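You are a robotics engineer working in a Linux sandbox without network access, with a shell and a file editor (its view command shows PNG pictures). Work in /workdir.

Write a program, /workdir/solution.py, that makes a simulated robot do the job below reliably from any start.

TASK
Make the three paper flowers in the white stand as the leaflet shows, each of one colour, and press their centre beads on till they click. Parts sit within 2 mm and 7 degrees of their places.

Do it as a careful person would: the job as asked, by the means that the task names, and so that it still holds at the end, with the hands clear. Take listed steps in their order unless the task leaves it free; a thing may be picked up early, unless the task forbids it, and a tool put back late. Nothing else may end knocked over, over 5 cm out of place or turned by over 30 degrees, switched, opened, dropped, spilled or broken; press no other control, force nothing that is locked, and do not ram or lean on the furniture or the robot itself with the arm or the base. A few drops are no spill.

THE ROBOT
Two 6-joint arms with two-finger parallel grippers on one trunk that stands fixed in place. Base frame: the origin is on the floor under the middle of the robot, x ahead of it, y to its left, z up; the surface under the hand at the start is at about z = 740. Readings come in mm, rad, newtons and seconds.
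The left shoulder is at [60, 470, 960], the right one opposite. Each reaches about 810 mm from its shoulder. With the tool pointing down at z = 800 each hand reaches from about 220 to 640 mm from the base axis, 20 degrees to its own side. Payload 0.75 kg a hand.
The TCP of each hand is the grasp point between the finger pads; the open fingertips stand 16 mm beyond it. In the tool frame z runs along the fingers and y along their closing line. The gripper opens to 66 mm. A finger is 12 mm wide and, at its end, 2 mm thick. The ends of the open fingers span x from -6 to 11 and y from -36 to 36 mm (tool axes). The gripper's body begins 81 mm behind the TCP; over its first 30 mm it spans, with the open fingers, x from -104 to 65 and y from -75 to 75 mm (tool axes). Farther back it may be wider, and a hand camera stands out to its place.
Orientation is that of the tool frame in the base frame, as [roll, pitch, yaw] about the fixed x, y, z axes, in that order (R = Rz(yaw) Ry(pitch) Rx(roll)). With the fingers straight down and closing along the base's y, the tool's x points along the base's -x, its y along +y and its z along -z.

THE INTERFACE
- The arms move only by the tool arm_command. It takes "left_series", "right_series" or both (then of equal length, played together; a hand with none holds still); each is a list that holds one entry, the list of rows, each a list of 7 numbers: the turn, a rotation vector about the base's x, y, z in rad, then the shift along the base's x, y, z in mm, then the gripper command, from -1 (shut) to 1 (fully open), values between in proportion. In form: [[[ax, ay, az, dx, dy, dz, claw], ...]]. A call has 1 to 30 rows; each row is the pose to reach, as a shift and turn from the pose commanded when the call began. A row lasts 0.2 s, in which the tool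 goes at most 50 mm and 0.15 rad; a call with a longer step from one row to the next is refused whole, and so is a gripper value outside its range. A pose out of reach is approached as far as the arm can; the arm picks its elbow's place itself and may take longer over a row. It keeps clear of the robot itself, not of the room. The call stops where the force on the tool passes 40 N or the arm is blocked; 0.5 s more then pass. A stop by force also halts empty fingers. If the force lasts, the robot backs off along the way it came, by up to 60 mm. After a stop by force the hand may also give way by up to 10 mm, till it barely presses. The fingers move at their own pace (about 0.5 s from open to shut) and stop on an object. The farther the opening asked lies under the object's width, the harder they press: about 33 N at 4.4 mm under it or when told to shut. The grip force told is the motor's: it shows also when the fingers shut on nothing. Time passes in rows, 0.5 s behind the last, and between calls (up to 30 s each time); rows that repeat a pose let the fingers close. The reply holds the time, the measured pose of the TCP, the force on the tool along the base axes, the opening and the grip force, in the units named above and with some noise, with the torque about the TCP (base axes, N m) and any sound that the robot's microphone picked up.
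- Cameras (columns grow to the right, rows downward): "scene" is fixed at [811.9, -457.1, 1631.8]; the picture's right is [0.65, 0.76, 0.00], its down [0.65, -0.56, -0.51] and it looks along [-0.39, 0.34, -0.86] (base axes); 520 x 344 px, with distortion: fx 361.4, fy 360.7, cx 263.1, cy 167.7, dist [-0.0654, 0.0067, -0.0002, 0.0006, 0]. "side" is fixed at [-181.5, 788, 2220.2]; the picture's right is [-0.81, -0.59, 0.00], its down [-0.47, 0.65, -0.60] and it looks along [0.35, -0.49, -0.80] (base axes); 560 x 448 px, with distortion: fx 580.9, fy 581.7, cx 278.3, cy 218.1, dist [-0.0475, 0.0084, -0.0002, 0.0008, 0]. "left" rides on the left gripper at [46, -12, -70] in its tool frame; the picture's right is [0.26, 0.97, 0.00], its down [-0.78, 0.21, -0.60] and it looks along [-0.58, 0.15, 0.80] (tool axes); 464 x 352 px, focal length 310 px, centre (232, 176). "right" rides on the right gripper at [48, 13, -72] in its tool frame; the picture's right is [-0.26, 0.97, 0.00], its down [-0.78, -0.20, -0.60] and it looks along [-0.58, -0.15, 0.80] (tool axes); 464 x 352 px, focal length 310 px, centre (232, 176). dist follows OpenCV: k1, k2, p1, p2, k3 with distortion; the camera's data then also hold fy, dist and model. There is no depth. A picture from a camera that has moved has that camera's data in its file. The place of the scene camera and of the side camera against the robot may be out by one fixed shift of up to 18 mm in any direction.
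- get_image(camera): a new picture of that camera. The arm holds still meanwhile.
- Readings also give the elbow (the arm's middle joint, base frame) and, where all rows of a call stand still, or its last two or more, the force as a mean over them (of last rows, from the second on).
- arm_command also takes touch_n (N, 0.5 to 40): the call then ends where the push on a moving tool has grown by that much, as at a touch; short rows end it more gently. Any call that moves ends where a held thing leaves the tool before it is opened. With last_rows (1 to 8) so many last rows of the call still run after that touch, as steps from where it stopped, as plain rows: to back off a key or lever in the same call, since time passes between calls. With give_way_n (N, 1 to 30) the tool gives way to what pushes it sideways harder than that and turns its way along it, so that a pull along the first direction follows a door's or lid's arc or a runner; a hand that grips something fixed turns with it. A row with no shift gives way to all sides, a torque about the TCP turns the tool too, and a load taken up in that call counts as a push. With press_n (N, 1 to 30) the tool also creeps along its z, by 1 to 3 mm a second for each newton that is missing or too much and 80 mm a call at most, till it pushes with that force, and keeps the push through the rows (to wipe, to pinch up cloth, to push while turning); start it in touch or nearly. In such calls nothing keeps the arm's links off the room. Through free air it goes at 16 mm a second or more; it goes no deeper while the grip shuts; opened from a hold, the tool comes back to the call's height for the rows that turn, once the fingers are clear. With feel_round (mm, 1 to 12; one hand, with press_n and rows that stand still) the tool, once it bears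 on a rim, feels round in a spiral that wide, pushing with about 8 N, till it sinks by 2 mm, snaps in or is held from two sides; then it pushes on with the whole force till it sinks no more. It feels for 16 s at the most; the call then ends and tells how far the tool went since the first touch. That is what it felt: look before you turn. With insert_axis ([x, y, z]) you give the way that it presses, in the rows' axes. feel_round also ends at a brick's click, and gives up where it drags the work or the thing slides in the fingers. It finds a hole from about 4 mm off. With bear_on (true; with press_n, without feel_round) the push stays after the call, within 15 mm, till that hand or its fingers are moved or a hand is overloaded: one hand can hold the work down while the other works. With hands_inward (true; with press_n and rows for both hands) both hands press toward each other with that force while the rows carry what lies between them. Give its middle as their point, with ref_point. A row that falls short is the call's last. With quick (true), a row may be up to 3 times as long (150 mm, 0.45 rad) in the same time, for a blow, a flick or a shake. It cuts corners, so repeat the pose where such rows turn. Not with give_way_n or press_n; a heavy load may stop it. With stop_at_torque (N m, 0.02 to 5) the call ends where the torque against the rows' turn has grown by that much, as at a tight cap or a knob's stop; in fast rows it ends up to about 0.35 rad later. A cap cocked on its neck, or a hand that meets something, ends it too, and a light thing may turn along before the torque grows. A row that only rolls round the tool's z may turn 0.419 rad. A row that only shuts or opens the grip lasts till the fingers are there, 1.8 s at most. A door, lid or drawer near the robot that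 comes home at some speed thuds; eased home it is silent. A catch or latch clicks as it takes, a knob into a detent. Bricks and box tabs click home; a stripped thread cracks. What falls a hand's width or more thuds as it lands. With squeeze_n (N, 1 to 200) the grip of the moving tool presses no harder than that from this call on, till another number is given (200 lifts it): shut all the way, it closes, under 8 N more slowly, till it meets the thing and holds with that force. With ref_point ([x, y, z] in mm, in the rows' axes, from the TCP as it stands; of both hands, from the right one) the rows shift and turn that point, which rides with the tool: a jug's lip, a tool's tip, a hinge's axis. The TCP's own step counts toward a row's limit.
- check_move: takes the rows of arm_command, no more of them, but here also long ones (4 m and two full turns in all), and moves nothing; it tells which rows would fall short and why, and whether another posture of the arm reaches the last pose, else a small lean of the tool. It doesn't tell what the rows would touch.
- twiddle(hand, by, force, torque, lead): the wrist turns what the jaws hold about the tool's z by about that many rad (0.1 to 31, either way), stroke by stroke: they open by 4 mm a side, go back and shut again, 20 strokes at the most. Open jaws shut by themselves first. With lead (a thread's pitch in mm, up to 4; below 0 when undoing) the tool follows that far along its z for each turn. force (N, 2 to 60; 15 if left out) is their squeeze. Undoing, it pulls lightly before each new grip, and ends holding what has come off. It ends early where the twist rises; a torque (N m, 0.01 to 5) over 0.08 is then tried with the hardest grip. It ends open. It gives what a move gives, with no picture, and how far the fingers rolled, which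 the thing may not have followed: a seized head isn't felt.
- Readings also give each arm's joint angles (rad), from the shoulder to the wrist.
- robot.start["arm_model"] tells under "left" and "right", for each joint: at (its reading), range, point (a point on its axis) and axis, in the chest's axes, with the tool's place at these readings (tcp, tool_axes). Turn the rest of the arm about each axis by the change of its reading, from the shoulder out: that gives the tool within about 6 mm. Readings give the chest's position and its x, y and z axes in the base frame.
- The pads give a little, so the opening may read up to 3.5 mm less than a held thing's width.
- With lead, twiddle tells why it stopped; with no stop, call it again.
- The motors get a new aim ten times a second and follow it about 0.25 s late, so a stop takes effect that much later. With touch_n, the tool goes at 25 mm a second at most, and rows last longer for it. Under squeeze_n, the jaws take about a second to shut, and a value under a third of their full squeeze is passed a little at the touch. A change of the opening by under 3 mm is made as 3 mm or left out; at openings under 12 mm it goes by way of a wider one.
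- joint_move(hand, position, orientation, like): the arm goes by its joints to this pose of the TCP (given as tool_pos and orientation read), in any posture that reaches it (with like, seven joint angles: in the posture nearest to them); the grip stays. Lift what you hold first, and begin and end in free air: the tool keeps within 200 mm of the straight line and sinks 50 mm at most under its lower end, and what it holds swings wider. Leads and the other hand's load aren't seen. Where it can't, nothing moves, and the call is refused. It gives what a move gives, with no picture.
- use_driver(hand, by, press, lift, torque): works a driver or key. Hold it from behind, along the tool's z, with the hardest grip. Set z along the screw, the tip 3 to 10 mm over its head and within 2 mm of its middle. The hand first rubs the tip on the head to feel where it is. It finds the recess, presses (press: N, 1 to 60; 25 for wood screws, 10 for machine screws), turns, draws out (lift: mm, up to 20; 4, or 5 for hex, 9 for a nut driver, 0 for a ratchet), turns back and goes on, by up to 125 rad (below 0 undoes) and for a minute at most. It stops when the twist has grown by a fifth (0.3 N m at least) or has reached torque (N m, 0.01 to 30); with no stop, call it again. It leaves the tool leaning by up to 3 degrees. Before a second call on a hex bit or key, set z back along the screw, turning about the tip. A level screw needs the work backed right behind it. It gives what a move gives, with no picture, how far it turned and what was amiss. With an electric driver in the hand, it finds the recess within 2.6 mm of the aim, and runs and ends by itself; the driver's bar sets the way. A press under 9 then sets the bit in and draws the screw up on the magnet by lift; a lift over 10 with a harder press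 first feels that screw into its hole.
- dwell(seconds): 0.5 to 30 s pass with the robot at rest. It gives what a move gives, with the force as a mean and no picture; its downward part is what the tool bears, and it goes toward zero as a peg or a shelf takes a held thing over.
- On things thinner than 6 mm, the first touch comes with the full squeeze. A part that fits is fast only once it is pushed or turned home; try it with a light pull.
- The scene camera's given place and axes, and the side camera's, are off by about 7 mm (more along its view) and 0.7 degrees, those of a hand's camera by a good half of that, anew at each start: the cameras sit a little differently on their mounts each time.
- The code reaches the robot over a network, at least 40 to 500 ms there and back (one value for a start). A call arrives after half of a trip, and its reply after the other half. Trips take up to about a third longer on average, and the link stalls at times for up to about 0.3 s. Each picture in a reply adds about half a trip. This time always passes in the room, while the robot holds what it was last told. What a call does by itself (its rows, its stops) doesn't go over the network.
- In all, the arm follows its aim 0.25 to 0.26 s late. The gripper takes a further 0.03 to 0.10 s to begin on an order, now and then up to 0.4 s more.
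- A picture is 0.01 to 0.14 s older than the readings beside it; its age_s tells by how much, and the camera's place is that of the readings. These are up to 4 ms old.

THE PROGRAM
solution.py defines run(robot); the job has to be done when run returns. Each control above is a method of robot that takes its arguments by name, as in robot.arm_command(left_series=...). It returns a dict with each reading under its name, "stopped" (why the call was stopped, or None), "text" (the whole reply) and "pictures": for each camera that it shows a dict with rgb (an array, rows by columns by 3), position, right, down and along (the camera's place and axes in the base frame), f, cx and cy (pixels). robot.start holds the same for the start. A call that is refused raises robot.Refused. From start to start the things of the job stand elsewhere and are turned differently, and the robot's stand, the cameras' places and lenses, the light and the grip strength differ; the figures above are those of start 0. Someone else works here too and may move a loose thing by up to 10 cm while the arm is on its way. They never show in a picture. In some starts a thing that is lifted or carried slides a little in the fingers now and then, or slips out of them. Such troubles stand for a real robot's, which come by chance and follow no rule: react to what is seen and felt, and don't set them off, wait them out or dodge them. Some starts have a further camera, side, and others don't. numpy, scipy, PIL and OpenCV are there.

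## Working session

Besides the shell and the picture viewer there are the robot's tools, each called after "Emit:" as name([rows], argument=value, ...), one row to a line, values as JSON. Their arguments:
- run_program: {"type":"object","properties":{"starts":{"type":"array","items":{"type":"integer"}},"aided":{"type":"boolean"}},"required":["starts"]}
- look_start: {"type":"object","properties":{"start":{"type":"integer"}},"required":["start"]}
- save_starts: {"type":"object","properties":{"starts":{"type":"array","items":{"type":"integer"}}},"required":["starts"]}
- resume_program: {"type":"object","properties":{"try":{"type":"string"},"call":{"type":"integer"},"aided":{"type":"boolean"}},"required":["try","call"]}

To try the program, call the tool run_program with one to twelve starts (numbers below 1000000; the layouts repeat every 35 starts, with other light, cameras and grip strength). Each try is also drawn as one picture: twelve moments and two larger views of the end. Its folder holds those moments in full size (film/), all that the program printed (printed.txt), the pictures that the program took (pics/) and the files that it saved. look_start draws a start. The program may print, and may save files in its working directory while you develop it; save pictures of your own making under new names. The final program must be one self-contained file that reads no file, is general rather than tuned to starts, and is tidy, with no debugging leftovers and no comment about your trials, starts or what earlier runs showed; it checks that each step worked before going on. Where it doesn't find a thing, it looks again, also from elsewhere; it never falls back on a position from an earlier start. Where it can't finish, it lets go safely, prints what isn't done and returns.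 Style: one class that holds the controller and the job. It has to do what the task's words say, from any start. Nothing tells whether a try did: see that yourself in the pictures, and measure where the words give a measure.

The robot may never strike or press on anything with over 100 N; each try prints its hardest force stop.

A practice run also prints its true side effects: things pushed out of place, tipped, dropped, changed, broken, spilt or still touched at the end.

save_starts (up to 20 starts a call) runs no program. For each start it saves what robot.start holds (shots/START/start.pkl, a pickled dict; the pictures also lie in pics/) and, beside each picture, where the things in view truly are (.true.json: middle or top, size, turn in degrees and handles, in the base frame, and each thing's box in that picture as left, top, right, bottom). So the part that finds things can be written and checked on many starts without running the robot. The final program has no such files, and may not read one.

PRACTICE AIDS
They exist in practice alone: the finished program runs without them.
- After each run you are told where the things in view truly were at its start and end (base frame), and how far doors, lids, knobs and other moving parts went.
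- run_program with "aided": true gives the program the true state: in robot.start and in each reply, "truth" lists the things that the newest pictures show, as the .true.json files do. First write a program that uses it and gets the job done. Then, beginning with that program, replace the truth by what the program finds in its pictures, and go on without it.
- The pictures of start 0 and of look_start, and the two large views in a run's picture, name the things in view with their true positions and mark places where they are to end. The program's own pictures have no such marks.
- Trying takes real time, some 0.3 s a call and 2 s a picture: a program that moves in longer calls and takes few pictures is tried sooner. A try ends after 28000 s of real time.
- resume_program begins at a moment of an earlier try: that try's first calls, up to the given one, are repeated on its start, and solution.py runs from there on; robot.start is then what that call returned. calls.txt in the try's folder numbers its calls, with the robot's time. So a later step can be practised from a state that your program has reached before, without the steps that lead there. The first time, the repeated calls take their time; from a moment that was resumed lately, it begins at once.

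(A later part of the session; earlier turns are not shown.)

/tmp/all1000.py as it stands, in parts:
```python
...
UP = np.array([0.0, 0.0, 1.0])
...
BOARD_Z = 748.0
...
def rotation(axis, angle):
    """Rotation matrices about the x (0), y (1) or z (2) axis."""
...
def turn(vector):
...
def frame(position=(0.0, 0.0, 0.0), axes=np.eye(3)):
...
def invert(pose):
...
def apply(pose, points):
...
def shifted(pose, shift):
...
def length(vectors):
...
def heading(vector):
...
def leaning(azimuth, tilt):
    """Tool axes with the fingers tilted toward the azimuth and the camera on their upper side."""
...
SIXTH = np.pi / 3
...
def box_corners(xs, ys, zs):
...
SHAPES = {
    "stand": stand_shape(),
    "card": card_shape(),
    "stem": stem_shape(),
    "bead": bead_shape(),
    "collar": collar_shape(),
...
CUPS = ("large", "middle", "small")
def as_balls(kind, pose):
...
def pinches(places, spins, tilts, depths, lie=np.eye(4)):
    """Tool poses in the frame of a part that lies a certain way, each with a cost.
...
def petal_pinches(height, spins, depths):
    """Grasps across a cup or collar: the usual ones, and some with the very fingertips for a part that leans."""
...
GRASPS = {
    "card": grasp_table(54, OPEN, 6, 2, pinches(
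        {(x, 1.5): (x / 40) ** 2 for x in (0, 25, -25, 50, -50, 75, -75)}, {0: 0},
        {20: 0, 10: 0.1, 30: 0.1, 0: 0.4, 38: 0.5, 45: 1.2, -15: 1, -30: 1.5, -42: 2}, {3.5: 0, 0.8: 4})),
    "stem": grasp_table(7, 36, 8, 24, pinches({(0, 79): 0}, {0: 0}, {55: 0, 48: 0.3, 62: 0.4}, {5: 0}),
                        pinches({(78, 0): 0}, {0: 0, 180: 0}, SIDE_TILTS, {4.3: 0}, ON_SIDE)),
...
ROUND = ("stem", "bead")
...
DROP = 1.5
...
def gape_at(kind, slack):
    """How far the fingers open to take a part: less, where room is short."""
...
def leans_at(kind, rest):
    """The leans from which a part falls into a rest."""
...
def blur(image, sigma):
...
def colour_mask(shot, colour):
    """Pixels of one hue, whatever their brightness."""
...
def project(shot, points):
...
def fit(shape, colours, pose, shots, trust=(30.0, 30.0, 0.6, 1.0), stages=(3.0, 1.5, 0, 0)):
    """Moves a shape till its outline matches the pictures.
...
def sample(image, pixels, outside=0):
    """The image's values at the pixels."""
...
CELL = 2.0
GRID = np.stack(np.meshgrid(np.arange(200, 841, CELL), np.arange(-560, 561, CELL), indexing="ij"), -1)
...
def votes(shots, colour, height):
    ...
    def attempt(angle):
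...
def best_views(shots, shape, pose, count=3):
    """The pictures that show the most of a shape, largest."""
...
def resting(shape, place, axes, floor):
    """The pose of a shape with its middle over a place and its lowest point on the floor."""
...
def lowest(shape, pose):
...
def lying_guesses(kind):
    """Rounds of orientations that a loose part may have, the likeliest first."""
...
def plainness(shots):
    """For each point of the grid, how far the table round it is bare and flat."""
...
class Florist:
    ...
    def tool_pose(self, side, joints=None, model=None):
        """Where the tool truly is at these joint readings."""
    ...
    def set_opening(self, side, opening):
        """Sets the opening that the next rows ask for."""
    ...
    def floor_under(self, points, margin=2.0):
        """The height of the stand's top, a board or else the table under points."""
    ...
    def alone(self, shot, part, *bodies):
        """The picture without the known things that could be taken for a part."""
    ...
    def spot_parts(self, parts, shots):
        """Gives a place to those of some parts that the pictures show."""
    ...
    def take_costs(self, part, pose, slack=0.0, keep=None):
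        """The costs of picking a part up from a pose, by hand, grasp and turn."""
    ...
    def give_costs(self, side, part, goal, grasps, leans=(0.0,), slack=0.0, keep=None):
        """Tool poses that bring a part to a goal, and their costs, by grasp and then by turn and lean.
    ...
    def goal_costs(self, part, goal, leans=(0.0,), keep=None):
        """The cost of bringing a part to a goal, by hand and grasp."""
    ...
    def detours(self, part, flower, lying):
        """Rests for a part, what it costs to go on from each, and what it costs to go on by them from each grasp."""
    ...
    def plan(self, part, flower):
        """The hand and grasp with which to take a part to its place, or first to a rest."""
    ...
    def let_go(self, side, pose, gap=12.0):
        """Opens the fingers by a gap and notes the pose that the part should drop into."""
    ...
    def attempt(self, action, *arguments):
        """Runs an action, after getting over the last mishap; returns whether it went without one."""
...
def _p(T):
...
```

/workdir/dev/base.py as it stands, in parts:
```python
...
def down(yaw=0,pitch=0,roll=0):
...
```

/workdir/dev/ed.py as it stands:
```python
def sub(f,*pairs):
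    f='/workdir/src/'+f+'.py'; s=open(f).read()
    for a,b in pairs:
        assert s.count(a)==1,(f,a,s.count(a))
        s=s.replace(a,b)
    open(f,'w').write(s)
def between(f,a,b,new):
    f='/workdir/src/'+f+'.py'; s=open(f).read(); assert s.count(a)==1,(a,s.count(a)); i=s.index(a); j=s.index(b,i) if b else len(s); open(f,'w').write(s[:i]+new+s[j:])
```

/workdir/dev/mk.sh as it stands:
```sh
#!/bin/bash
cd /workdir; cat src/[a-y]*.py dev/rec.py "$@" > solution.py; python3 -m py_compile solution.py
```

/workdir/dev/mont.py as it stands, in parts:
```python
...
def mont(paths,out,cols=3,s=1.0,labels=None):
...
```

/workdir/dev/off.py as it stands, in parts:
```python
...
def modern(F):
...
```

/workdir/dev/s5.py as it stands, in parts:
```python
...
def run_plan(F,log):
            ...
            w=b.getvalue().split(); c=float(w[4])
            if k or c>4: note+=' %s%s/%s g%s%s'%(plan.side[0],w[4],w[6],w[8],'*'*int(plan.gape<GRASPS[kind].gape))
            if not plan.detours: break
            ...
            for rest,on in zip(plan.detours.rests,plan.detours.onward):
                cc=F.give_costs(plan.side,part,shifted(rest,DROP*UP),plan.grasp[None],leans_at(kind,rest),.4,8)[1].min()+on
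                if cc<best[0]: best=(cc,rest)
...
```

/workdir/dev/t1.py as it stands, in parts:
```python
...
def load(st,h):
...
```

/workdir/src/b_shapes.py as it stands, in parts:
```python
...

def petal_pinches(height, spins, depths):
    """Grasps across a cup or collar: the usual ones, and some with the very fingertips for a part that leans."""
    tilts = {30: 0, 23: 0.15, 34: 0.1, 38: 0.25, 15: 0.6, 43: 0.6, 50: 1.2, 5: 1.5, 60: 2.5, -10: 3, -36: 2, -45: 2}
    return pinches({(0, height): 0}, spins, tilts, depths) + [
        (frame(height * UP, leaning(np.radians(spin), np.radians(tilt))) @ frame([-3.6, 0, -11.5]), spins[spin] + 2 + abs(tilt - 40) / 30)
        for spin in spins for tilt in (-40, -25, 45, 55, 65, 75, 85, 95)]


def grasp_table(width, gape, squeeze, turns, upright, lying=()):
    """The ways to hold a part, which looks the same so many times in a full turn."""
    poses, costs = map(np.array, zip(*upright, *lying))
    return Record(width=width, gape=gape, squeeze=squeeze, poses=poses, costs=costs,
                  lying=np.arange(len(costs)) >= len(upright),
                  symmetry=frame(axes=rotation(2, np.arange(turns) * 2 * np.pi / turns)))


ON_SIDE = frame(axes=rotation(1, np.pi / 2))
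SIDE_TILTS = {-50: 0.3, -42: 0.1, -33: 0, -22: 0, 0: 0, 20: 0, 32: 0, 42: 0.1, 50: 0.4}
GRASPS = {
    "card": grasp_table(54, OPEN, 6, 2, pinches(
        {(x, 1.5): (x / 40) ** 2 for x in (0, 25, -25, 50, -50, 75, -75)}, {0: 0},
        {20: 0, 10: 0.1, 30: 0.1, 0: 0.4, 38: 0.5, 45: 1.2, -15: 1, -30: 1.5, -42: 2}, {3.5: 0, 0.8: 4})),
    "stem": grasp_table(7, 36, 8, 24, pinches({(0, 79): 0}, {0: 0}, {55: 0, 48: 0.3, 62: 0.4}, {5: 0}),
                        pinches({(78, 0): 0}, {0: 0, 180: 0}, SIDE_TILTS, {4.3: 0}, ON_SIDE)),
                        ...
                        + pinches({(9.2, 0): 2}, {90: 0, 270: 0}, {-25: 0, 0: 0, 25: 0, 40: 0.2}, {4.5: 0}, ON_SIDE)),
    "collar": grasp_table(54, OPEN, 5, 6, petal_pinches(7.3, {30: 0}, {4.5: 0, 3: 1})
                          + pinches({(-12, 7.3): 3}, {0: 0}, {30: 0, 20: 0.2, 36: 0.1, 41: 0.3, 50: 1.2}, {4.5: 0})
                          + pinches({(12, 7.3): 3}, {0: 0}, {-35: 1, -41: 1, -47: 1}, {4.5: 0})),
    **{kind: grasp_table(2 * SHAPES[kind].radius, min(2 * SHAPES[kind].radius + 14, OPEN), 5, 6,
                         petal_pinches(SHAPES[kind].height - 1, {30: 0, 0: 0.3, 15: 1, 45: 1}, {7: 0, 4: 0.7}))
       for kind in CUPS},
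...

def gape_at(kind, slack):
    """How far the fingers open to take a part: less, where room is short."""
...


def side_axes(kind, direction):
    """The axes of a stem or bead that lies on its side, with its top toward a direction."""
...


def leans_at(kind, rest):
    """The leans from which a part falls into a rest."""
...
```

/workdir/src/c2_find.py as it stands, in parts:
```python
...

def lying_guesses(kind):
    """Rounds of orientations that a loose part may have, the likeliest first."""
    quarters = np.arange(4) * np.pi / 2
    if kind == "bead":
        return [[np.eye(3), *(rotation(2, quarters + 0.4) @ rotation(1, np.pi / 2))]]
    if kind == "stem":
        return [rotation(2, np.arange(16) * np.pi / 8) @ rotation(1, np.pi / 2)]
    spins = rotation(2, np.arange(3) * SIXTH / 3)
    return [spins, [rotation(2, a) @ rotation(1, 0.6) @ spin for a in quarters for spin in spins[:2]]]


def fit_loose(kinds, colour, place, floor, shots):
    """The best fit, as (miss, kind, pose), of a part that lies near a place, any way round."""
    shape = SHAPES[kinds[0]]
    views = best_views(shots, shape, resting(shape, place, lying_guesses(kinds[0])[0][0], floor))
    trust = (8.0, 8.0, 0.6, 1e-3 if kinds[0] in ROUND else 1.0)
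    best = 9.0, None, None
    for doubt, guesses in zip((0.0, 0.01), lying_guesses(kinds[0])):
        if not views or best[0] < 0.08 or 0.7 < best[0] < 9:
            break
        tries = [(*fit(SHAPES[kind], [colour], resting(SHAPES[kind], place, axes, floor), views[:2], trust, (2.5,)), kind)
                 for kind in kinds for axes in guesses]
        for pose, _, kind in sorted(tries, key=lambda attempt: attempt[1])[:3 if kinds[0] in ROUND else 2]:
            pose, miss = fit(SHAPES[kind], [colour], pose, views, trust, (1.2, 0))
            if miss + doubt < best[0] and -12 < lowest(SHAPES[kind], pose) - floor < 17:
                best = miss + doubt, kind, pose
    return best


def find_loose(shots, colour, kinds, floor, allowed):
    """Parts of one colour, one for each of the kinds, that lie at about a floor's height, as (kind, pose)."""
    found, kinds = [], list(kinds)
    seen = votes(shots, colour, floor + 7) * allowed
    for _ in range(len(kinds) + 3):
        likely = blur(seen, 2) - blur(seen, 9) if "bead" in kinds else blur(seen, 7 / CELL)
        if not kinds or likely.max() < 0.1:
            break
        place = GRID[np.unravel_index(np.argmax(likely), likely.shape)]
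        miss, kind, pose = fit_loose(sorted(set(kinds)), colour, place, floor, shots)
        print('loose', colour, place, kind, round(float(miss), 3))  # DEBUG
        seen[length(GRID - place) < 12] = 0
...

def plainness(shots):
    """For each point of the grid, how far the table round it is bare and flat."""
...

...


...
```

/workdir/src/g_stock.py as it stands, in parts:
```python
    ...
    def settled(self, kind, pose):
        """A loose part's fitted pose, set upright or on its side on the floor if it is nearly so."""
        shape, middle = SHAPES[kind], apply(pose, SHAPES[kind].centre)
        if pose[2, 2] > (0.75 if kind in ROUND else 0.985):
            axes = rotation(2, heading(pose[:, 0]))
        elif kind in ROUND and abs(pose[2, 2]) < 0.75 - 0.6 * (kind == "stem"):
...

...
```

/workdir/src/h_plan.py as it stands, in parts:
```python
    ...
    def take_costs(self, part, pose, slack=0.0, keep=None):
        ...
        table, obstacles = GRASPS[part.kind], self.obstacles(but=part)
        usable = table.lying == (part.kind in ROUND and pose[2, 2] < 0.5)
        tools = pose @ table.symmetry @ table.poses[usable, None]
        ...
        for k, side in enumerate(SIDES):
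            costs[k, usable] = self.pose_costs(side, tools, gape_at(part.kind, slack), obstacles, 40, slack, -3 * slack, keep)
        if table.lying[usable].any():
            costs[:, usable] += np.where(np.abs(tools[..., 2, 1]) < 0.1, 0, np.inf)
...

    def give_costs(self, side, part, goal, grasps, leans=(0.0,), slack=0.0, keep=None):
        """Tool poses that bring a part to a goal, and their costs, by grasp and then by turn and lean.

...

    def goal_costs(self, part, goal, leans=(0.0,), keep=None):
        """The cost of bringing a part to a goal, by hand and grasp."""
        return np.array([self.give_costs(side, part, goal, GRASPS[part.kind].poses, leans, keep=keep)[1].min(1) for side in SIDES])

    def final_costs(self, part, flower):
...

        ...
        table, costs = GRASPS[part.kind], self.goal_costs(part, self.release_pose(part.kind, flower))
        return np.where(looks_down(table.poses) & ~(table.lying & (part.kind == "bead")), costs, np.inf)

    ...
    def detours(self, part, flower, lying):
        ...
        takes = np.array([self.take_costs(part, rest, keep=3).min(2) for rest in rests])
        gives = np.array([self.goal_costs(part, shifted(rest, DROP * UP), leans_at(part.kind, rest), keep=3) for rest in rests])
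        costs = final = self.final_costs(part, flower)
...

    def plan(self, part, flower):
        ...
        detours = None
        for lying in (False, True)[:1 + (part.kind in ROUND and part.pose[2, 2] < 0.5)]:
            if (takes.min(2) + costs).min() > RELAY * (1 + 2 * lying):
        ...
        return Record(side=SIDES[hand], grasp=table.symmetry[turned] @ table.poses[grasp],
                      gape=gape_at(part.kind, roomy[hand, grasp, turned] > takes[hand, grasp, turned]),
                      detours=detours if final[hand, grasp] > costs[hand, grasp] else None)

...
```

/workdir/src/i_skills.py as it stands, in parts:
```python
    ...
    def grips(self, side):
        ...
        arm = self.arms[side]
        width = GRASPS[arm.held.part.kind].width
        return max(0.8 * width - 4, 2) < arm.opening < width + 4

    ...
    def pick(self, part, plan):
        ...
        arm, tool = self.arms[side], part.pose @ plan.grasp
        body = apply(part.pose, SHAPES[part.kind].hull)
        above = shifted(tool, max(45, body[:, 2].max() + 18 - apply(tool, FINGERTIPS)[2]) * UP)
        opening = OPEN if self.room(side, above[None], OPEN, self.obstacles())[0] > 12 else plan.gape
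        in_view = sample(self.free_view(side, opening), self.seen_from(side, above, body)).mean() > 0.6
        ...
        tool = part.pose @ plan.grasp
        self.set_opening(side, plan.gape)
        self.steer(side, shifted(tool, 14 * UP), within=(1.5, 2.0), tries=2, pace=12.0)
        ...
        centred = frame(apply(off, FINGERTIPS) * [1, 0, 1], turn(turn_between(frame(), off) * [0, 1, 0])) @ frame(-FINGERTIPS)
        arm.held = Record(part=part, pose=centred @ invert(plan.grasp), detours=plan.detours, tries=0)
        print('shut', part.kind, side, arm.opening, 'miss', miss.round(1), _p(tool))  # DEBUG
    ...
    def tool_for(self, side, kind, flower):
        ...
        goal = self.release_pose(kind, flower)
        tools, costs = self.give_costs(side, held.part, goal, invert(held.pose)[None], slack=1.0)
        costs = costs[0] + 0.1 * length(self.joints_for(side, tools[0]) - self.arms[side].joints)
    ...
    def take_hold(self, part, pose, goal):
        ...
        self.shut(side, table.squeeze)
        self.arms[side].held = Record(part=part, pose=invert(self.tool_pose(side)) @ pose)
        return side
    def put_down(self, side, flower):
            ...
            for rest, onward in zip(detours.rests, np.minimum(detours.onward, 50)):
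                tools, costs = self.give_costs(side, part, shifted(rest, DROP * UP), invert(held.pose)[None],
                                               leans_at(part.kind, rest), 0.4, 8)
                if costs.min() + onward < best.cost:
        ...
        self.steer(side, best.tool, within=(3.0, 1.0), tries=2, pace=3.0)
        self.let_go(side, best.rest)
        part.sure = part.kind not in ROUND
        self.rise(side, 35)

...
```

```bash
cd /workdir && cat > /tmp/e4.py <<'E'
exec(open('/workdir/dev/ed.py').read())
between('b_shapes','def petal_pinches(','ON_SIDE = frame','''def petal_pinches(height, spins, depths):
    """Grasps across a cup or collar: the usual ones, and some with the very fingertips for a part that leans."""
    tilts = {30: 0, 23: 0.15, 34: 0.1, 38: 0.25, 15: 0.6, 43: 0.6, 50: 1.2, 5: 1.5, 60: 2.5, -10: 3, -36: 2, -45: 2}
    return pinches({(0, height): 0}, spins, tilts, depths) + [
        (frame(height * UP, leaning(np.radians(spin), np.radians(tilt))) @ frame([-3.6, 0, -11.5]), spins[spin] + 2 + abs(tilt - 40) / 30)
        for spin in spins for tilt in (-100, -80, -60, -40, -25, 45, 55, 65, 75, 85, 95, 110)]


def hub_pinches(depth):
    """Grasps for a cup or collar that lies upside down."""
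    return pinches({(0, -depth / 3): 0}, dict.fromkeys((0, 20, 40), 0), {43: 0, 38: 0.5, -46: 1}, {2 * depth / 3: 0}, UPTURNED)


def grasp_table(width, gape, squeeze, turns, upright, fallen=()):
    """The ways to hold a part, which looks the same so many times in a full turn."""
    poses, costs = map(np.array, zip(*upright, *fallen))
    return Record(width=width, gape=gape, squeeze=squeeze, poses=poses, costs=costs,
                  fallen=np.arange(len(costs)) >= len(upright),
                  symmetry=frame(axes=rotation(2, np.arange(turns) * 2 * np.pi / turns)))


UPTURNED = frame(axes=rotation(0, np.pi))
''')
sub('b_shapes',
('''petal_pinches(7.3, {30: 0}, {4.5: 0, 3: 1})
''','''petal_pinches(7.3, {30: 0}, {6.3: 0, 4.5: 1.2, 3: 2.5})
'''),
('''{30: 0, 20: 0.2, 36: 0.1, 41: 0.3, 50: 1.2}, {4.5: 0})''','''{30: 0, 20: 0.2, 36: 0.1, 41: 0.3, 50: 1.2}, {6.3: 0, 4.5: 1.2})'''),
('''{-35: 1, -41: 1, -47: 1}, {4.5: 0})),''','''{-35: 1, -41: 1, -47: 1}, {6: 0}), hub_pinches(5.0)),'''),
('''{30: 0, 0: 0.3, 15: 1, 45: 1}, {7: 0, 4: 0.7}))''','''{30: 0, 0: 0.3, 15: 1, 45: 1}, {7: 0, 4: 1}), hub_pinches(2.6))'''))
between('b_shapes','def gape_at(','def side_axes','''def has_fallen(kind, pose):
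    """Whether a stem or bead lies on its side, or another part upside down."""
    return pose[2, 2] < (0.5 if kind in ROUND else -0.6)


def upturned(part):
    return part.kind not in ROUND and has_fallen(part.kind, part.pose)


def span(kind, pose, slack):
    """How wide a part is where it is taken, and how far the fingers open for it: less, where room is short."""
    width, gape = (14, 30) if kind not in ROUND and has_fallen(kind, pose) else (GRASPS[kind].width, GRASPS[kind].gape)
    return width, gape - 0.48 * slack * (gape - width)


''')
between('b_shapes','def leans_at(',None,'''def release_at(part, rest):
    """Where a part is let go over a rest, and the leans from which it falls into that."""
    if upturned(part):
        return shifted(rest, 22 * UP), np.radians([-66, 66, -73, 73])
    steady = rest[2, 2] < 0.5 or part.kind in ("card", "stem")
    return shifted(rest, DROP * UP), np.radians([0] if steady else [0, -12, 12, -23, 23] + [-38, 38] * (part.kind != "bead"))
''')
sub('h_plan',
('''table.lying == (part.kind in ROUND and pose[2, 2] < 0.5)''','''table.fallen == has_fallen(part.kind, pose)'''),
('''gape_at(part.kind, slack), obstacles''','''span(part.kind, pose, slack)[1], obstacles'''),
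('''        if table.lying[usable].any():''','''        if part.kind in ROUND:'''),
('''~(table.lying & (part.kind == "bead"))''','''~(table.fallen & (part.kind != "stem"))'''),
('''self.goal_costs(part, shifted(rest, DROP * UP), leans_at(part.kind, rest), keep=3)''','''self.goal_costs(part, *release_at(part, rest), keep=3)'''),
('''(part.kind in ROUND and part.pose[2, 2] < 0.5)]:''','''(part.kind in ROUND and has_fallen(part.kind, part.pose))]:'''),
('''                      gape=gape_at(part.kind, roomy[hand, grasp, turned] > takes[hand, grasp, turned]),''','''                      slack=roomy[hand, grasp, turned] > takes[hand, grasp, turned],'''),
('''    def give_costs(self, side, part, goal, grasps, leans=(0.0,), slack=0.0, keep=None):''','''    def give_costs(self, side, part, grasps, goal, leans=(0.0,), slack=0.0, keep=None):'''),
('''self.give_costs(side, part, goal, GRASPS[part.kind].poses, leans, keep=keep)''','''self.give_costs(side, part, GRASPS[part.kind].poses, goal, leans, keep=keep)'''))
sub('i_skills',
('''        width = GRASPS[arm.held.part.kind].width
        return max(0.8 * width - 4, 2) < arm.opening < width + 4''','''        return max(0.8 * arm.held.width - 4, 2) < arm.opening < arm.held.width + 4'''),
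('''        body = apply(part.pose, SHAPES[part.kind].hull)
''','''        body, (width, gape) = apply(part.pose, SHAPES[part.kind].hull), span(part.kind, part.pose, plan.slack)
'''),
('''> 12 else plan.gape''','''> 12 else gape'''),
('''self.set_opening(side, plan.gape)''','''self.set_opening(side, gape)'''),
('''Record(part=part, pose=centred @ invert(plan.grasp), detours''','''Record(part=part, pose=centred @ invert(plan.grasp), width=width, detours'''),
('''Record(part=part, pose=invert(self.tool_pose(side)) @ pose)''','''Record(part=part, pose=invert(self.tool_pose(side)) @ pose, width=table.width)'''),
('''self.give_costs(side, held.part, goal, invert(held.pose)[None], slack=1.0)''','''self.give_costs(side, held.part, invert(held.pose)[None], goal, slack=1.0)'''),
('''self.give_costs(side, part, shifted(rest, DROP * UP), invert(held.pose)[None],
                                               leans_at(part.kind, rest), 0.4, 8)''','''self.give_costs(side, part, invert(held.pose)[None], *release_at(part, rest), 0.4, 8)'''),
('''        self.let_go(side, best.rest)
        part.sure = part.kind not in ROUND
''','''        part.sure = part.kind not in ROUND and not upturned(part)
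        self.let_go(side, best.rest)
'''))
sub('g_stock',
('''        """A loose part's fitted pose, set upright or on its side on the floor if it is nearly so."""
        shape, middle = SHAPES[kind], apply(pose, SHAPES[kind].centre)
        if pose[2, 2] > (0.75 if kind in ROUND else 0.985):
''','''        """A loose part's fitted pose, set flat or on its side on the floor if it is nearly so.

        The height of its rim tells whether a cup or collar is upside down.
        """
        shape, middle = SHAPES[kind], apply(pose, SHAPES[kind].centre)
        if kind in ("collar", *CUPS) and abs(pose[2, 2]) > 0.985:
            rim = apply(pose, (shape.height - 0.5) * UP)
            low = rim[2] - self.floor_under(rim) < 0.45 * shape.height
            axes = rotation(2, heading(pose[:, 0])) @ rotation(0, np.pi * low)
            middle = rim + axes @ (shape.centre - (shape.height - 0.5) * UP)
        elif pose[2, 2] > (0.75 if kind in ROUND else 0.985):
'''))
between('c2_find','def lying_guesses(','def plainness(','''def lying_guesses(kind):
    """Rounds of orientations that a loose part may have, the likeliest first."""
    quarters = np.arange(4) * np.pi / 2
    if kind == "bead":
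        return [[np.eye(3), *(rotation(2, quarters + 0.4) @ rotation(1, np.pi / 2))]]
    if kind == "stem":
        return [rotation(2, np.arange(16) * np.pi / 8) @ rotation(1, np.pi / 2)]
    spins = rotation(2, np.arange(3) * SIXTH / 3)
    return [spins, [rotation(2, a) @ rotation(1, 0.6) @ spin for a in quarters for spin in spins[:2]],
            [*(rotation(2, np.arange(12) * np.pi / 6) @ rotation(1, 1.4) @ rotation(2, SIXTH / 2)), *(rotation(0, np.pi) @ spins)]]


def crossing(shots, colour, place):
    """The point near a place on the table where the pictures agree best on seeing a colour."""
    points = [*place, BOARD_Z] + box_corners(np.arange(-40, 41, 3), np.arange(-40, 41, 3), np.arange(-4, 32, 3))
    seen = np.prod([sample(blur(colour_mask(shot, colour), 9) + 0.1 * ~shot.clear, project(shot, points), 0.1) + 0.02
                    for shot in shots], 0)
    return seen ** 2 @ points / (seen ** 2).sum()


def fit_loose(kinds, colour, place, floor, shots):
    """The best fit, as (miss, kind, pose), of a part that lies near a place, any way round.

    The unlikely ways are tried only in close pictures.
    """
    shape, best = SHAPES[kinds[0]], (9.0, None, None)
    views = best_views(shots, shape, resting(shape, place, lying_guesses(kinds[0])[0][0], floor))
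    trust = (8.0, 8.0, 0.6, 1e-3 if kinds[0] in ROUND else 1.0)
    close = [shot for shot in shots if length(shot.pose[:3, 3] - [*place, floor]) < 200]
    for doubt, guesses in zip((0.0, 0.01, 0.02), lying_guesses(kinds[0])):
        if doubt > 0.01:
            views, place = close, crossing(close, colour, place) if close else place
        if not views or best[0] < 0.08 or (0.7 < best[0] < 9 and not close):
            continue
        tries = [(*fit(SHAPES[kind], [colour], resting(SHAPES[kind], place, axes, floor), views[:2], trust,
                       (6, 2.5) if doubt > 0.01 else (2.5,)), kind) for kind in kinds for axes in guesses]
        for pose, _, kind in sorted(tries, key=lambda attempt: attempt[1])[:3 if kinds[0] in ROUND else 2]:
            pose, miss = fit(SHAPES[kind], [colour], pose, views, trust, (1.2, 0))
            if (miss + doubt < best[0] and -19 < lowest(SHAPES[kind], pose) - floor < 17
                    and not (kind in ROUND and pose[2, 2] < -0.6)):
                best = miss + doubt, kind, pose
    return best


def find_loose(shots, colour, kinds, floor, allowed):
    """Parts of one colour, one for each of the kinds, that lie at about a floor's height, as (kind, pose)."""
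    found, kinds = [], list(kinds)
    seen = votes(shots, colour, floor + 7) * allowed
    for _ in range(len(kinds) + 3):
        likely = blur(seen, 2) - blur(seen, 9) if "bead" in kinds else blur(seen, 7 / CELL)
        if not kinds or likely.max() < 0.1:
            break
        place = GRID[np.unravel_index(np.argmax(likely), likely.shape)]
        miss, kind, pose = fit_loose(sorted(set(kinds)), colour, place, floor, shots)
        print('loose', colour, place, kind, round(float(miss), 3), kind and _p(pose))  # DEBUG
        seen[length(GRID - place) < 12] = 0
        if miss < (0.3 if kind in ROUND else 0.2):
            found.append((kind, pose))
            kinds.remove(kind)
            for *spot, _, radius in as_balls(kind, pose):
                seen[length(GRID - spot) < radius + 8] = 0
    return found


''')
E
python3 /tmp/e4.py; sed -i 's/F.give_costs(plan.side,part,shifted(rest,DROP\*UP),plan.grasp\[None\],leans_at(kind,rest),.4,8)/F.give_costs(plan.side,part,plan.grasp[None],*release_at(part,rest),.4,8)/; s/int(plan.gape<GRASPS\[kind\].gape)/int(plan.slack)/' dev/s5.py
cat > dev/s8.py <<'E'
exec(open('/workdir/dev/off.py').read())
def mark_before(run,call): return max(k for k in pickle.load(open(f'/workdir/runs/{run}/marks.pkl','rb')) if k!='end' and k<=call)
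def spot(run,ids,kind,colour):
    S=shots_of(run); shots=[S[i] for i in ids]; F=modern(stateF(run,mark_before(run,shots[0].call)))
    part=next(p for p in F.parts if p.kind==kind and p.colour==colour and not p.placed); part.pose=None
    t=time.time(); F.spot_parts([part],shots); print(run,ids,None if part.pose is None else _p(part.pose),part.pose is not None and part.pose[2,2].round(2),'%.1fs'%(time.time()-t))
    ims=[]
    for s in shots:
        im=bgr(s); im[~F.alone(s,part).clear]//=2
        if part.pose is not None: outline(im,s,SHAPES[kind],part.pose)
        ims.append(im)
    return F,part,ims
if __name__=='__main__':
    F,p,a=spot('029_start16',[99,100],'collar','green')
    if p.pose is not None: print(F.take_costs(p,p.pose).min(),F.take_costs(p,p.pose,1.).min())
    G,q,b=spot('029_start8',[98,99],'collar','green'); t=time.time(); pl=G.plan(q,G.flowers[2]); print(time.time()-t,_p(q.pose@pl.grasp))
    for rest,on in zip(pl.detours.rests,pl.detours.onward):
        T,c=G.give_costs(pl.side,q,pl.grasp[None],*release_at(q,rest),.4,8)
        if c.min()<np.inf: print(_p(T[0,np.argmin(c)]),c.min().round(1),on.round(1))
    mont(a+b,'view/a.png',4,.8)
E
python3 dev/s8.py
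```

```text
loose green [374. -30.] collar 0.451 [372.4, -20.9, 767.1] tilt 79.8 az -108 yaw -41.3
loose green [392. -46.] collar 0.45 [372.5, -21.1, 766.3] tilt 79.9 az -108 yaw -42.2
029_start16 [99, 100] None False 7.9s
loose green [ 370. -474.] collar 0.031 [367.9, -473.6, 735.7] tilt 1.6 az -173 yaw 31.6
029_start8 [98, 99] [367.7, -473.7, 747.8] tilt 0.0 az -58 yaw 31.6 -1.0 0.9s
plan collar right cost 28.4 take 0.4 grasp 61 relay
4.00311541557312 [375.2, -477.7, 755.5] tilt 43.0 az 152 yaw 151.6
[356.0, -57.5, 791.4] tilt 64.0 az 90 yaw -90.0 28.1 5.6
[378.5, -8.0, 791.4] tilt 64.0 az -0 yaw 180.0 26.8 5.6
[414.5, 40.0, 791.4] tilt 64.0 az -0 yaw 180.0 27.4 5.6
[378.5, -44.0, 791.4] tilt 64.0 az -0 yaw 180.0 26.9 5.3
[380.3, -37.2, 791.4] tilt 64.0 az -30 yaw 150.0 27.1 5.4
[350.8, -91.7, 791.4] tilt 64.0 az 120 yaw -60.0 28.9 5.6
[344.0, -93.5, 791.4] tilt 64.0 az 90 yaw -90.0 28.1 5.3
[637.0, -44.1, 788.1] tilt 71.0 az 60 yaw -120.0 25.1 inf
[625.2, -79.7, 791.4] tilt 64.0 az 60 yaw -120.0 27.7 10.0
[356.0, -57.5, 791.4] tilt 64.0 az 90 yaw -90.0 28.1 5.6
[350.8, -91.7, 791.4] tilt 64.0 az 120 yaw -60.0 28.9 5.6
[344.0, -93.5, 791.4] tilt 64.0 az 90 yaw -90.0 28.1 5.3
[541.0, -536.1, 788.1] tilt 71.0 az 60 yaw -120.0 22.7 5.3
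[548.0, -538.0, 788.1] tilt 71.0 az 90 yaw -90.0 23.8 5.4
[375.0, -488.1, 788.1] tilt 71.0 az 120 yaw -60.0 22.5 5.2
[368.0, -490.0, 788.1] tilt 71.0 az 90 yaw -90.0 22.5 5.2
```

View /workdir/view/a.png

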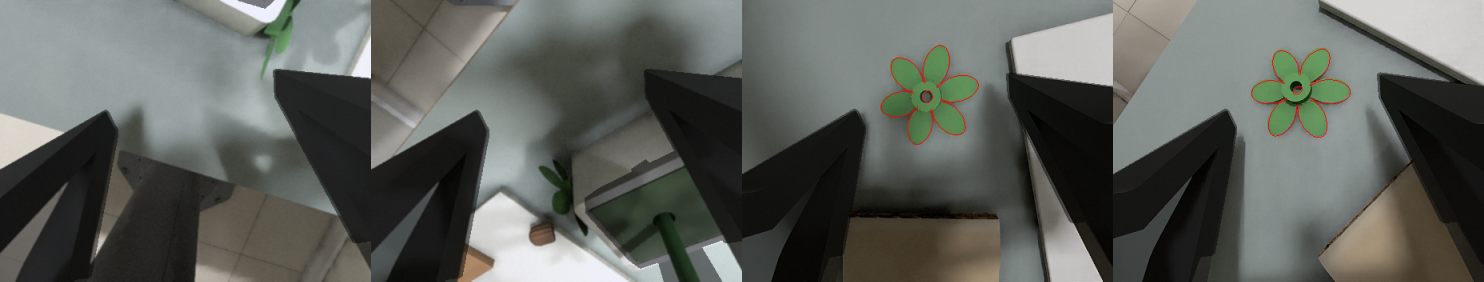

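```bash
cd /workdir && ls && wc -l src/*.py && cat dev/rec.py && cat dev/full.py && cat dev/fakes.sh && time dev/fakes.sh 0 2
```

```text
__pycache__
dev
pics
runs
shots
solution.py
src
src_old1
src_old2
src_old3
src_old4
src_old5
src_old6
start0
states
view
   206 src/a_geometry.py
   293 src/b_shapes.py
   214 src/c1_vision.py
   524 src/c2_find.py
    48 src/d_head.py
   148 src/e_calib.py
   229 src/f_move.py
   197 src/g_stock.py
   172 src/h_plan.py
   348 src/i_skills.py
   334 src/j_job.py
     4 src/z_run.py
  2717 total

import pickle as _pickle, time as _time, sys as _sys, traceback as _tb
np.set_printoptions(suppress=True,linewidth=200)
_LIMIT=1650
class _Rec:
    def __init__(s,r,first=0): s._r=r; s.start=r.start; s.Refused=r.Refused; s.log=[]; s.notes=[]; s.shots=[]; s.marks={}; s.t0=_time.time(); s.first=first
    def n(s): return s.first+len(s.log)
    def __getattr__(s,n):
        f=getattr(s._r,n)
        def g(**k):
            try: r=f(**k)
            except s.Refused as e: s.log.append((n,k,str(e))); print('REFUSED',n,e); raise
            s.log.append((n,k,{a:b for a,b in r.items() if a!='pictures'}))
            if n!='get_image':
                for l in r['text'].split('\n'):
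                    if l.strip() and not l.startswith(('left_','right_','chest','clock','taken','truth')) and 'allow a turn' not in l: print('  [%d]'%s.n(),l[:160])
            return r
        return g
def _light(s): return Record(**{**{k:v for k,v in vars(s).items() if k!='logs'},'image':s.image.astype(np.float16),'masks':{}})
def _snapshot(F):
    d=dict(F.__dict__); d['robot']=None; d['overview']=[1]; d['reply']=None; d['plain']=None
    keep={h:a.shot for h,a in F.arms.items()}
    for a in F.arms.values(): a.shot=a.shot and _light(a.shot)
    b=_pickle.dumps(d)
    for h,a in F.arms.items(): a.shot=keep[h]
    return b
def _restore(folder,call):
    F=Florist.__new__(Florist); base=_pickle.load(open(folder+'/base.pkl','rb')); F.__dict__=_pickle.loads(_pickle.load(open(folder+'/marks.pkl','rb'))[call]); F.overview,F.plain=base
    for s in F.overview+[a.shot for a in F.arms.values()]: s.image=s.image.astype(np.float32)
    return F
def _resume(robot,folder,call):
    F=_restore('/workdir/runs/'+folder,call); F.robot=_Rec(robot,call); F.take_readings(robot.start); return F
def _save(F):
    r=F.robot
    _pickle.dump(([_light(s) for s in F.overview],F.plain),open('base.pkl','wb')); r.marks['end']=_snapshot(F); _pickle.dump(r.marks,open('marks.pkl','wb'))
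    _pickle.dump(r.shots,open('shots.pkl','wb')); _pickle.dump((None,r.log,r.notes),open('log.pkl','wb'))
    print('calls',r.n(),'pics',len(r.shots),'clock',F.reply['clock'],'real s',round(_time.time()-r.t0),'cpu',round(_time.process_time()))
def _p(T):
    return '%s tilt %.1f az %.0f yaw %.1f'%(T[:3,3].round(1).tolist(),np.degrees(np.arccos(np.clip(abs(T[2,2]),0,1))),np.degrees(heading(T[:,2])),np.degrees(heading(T[:,0])))
_look=Florist.look
def _look2(self,side):
    s=_look(self,side); r=self.robot; s.call=r.n(); h=self.arms[side].held
    im=cv2.imencode('.png',np.clip(s.image*self.arms[side].white+.5,0,255).astype(np.uint8))[1]
    r.shots.append(Record(**{**vars(s),'image':im,'white':self.arms[side].white,'clear':np.packbits(s.clear),'masks':{},'held':h and (h.part.kind,h.part.colour,h.pose.copy()),'by':_sys._getframe(1).f_code.co_name}))
    print('   pic %d call %d %s %s'%(len(r.shots)-1,s.call,side,r.shots[-1].by)) if r.shots[-1].by!='look_round' else None
    return s
Florist.look=_look2
_advance=Florist.advance
def _advance2(self,kind,flower):
    if self.reply['clock']>_LIMIT: raise TimeoutError('dev limit')
    r=self.robot; r.marks[r.n()]=_snapshot(self); print('== call %d t %.0f %s %s'%(r.n(),self.reply['clock'],kind,flower and flower.colour))
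    return _advance(self,kind,flower)
Florist.advance=_advance2
_glide=Florist.glide
def _glide2(self,side,goal,point=FINGERTIPS,pace=8.0,rest=1,force=None):
    a=self.arms[side]; j0=a.joints; aim0=a.aim; m0=apply(self.tool_pose(side),point)-apply(goal,point); _glide(self,side,goal,point,pace,rest,force)
    self.robot.notes.append(dict(call=self.robot.n(),side=side,m0=m0,m1=apply(self.tool_pose(side),point)-apply(goal,point),rest=rest,force=force,j0=j0,j1=a.joints,aim0=aim0,aim=a.aim,goal=goal,point=point))
Florist.glide=_glide2
def _work(F):
    """runs the job with the printout in a file, and shows only its essentials"""
    out=_sys.stdout; _sys.stdout=open('trace.txt','w',buffering=1)
    try: F.work()
    except Exception: _tb.print_exc(file=_sys.stdout)
    finally:
        _save(F); _sys.stdout.close(); _sys.stdout=out
        L=open('trace.txt').read().split('\n'); T=[l[:110] for l in L if l.startswith(('Trouble','A ','The three','calls','Traceback'))]+[l for l in L if l.startswith('Not done')][:1]
        print('\n'.join(T[-5:]))
def run(robot):
    _work(Florist(_Rec(robot)))
#!/bin/bash
cd /workdir
printf "%s\n" "$@" | xargs -P2 -I{} sh -c 'timeout 900 python3 dev/fake.py {} ${SEED:-1} ${RATE:-0} >/tmp/fk{}.txt 2>&1; echo "{}: $(grep -h -E "^(Trouble|Traceback|[A-Za-z]*Error|The three|calls)" runs/fake{}/trace.txt | sed "s/Trouble: //;s/ pics.*clock/ t/;s/\.[0-9]* real.*//" | uniq -c | sed "s/^ *1 //;s/^ *//" | tr "\n" " " | cut -c1-300) $(grep -c "FAKE touch" runs/fake{}/trace.txt) touches"'
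0: The three flowers are made. calls 576 t 885  0 touches
2: The three flowers are made. calls 551 t 853  0 touches
real	0m56.241s
user	1m44.790s
sys	0m2.916s
```

```bash
cd /workdir && sed -i 's/_LIMIT=1650/_LIMIT=2200/' dev/rec.py && dev/mk.sh dev/full.py && python3 -c "import ast;ast.parse(open('solution.py').read())" && wc solution.py
```

```text
  2782  18311 151266 solution.py
```

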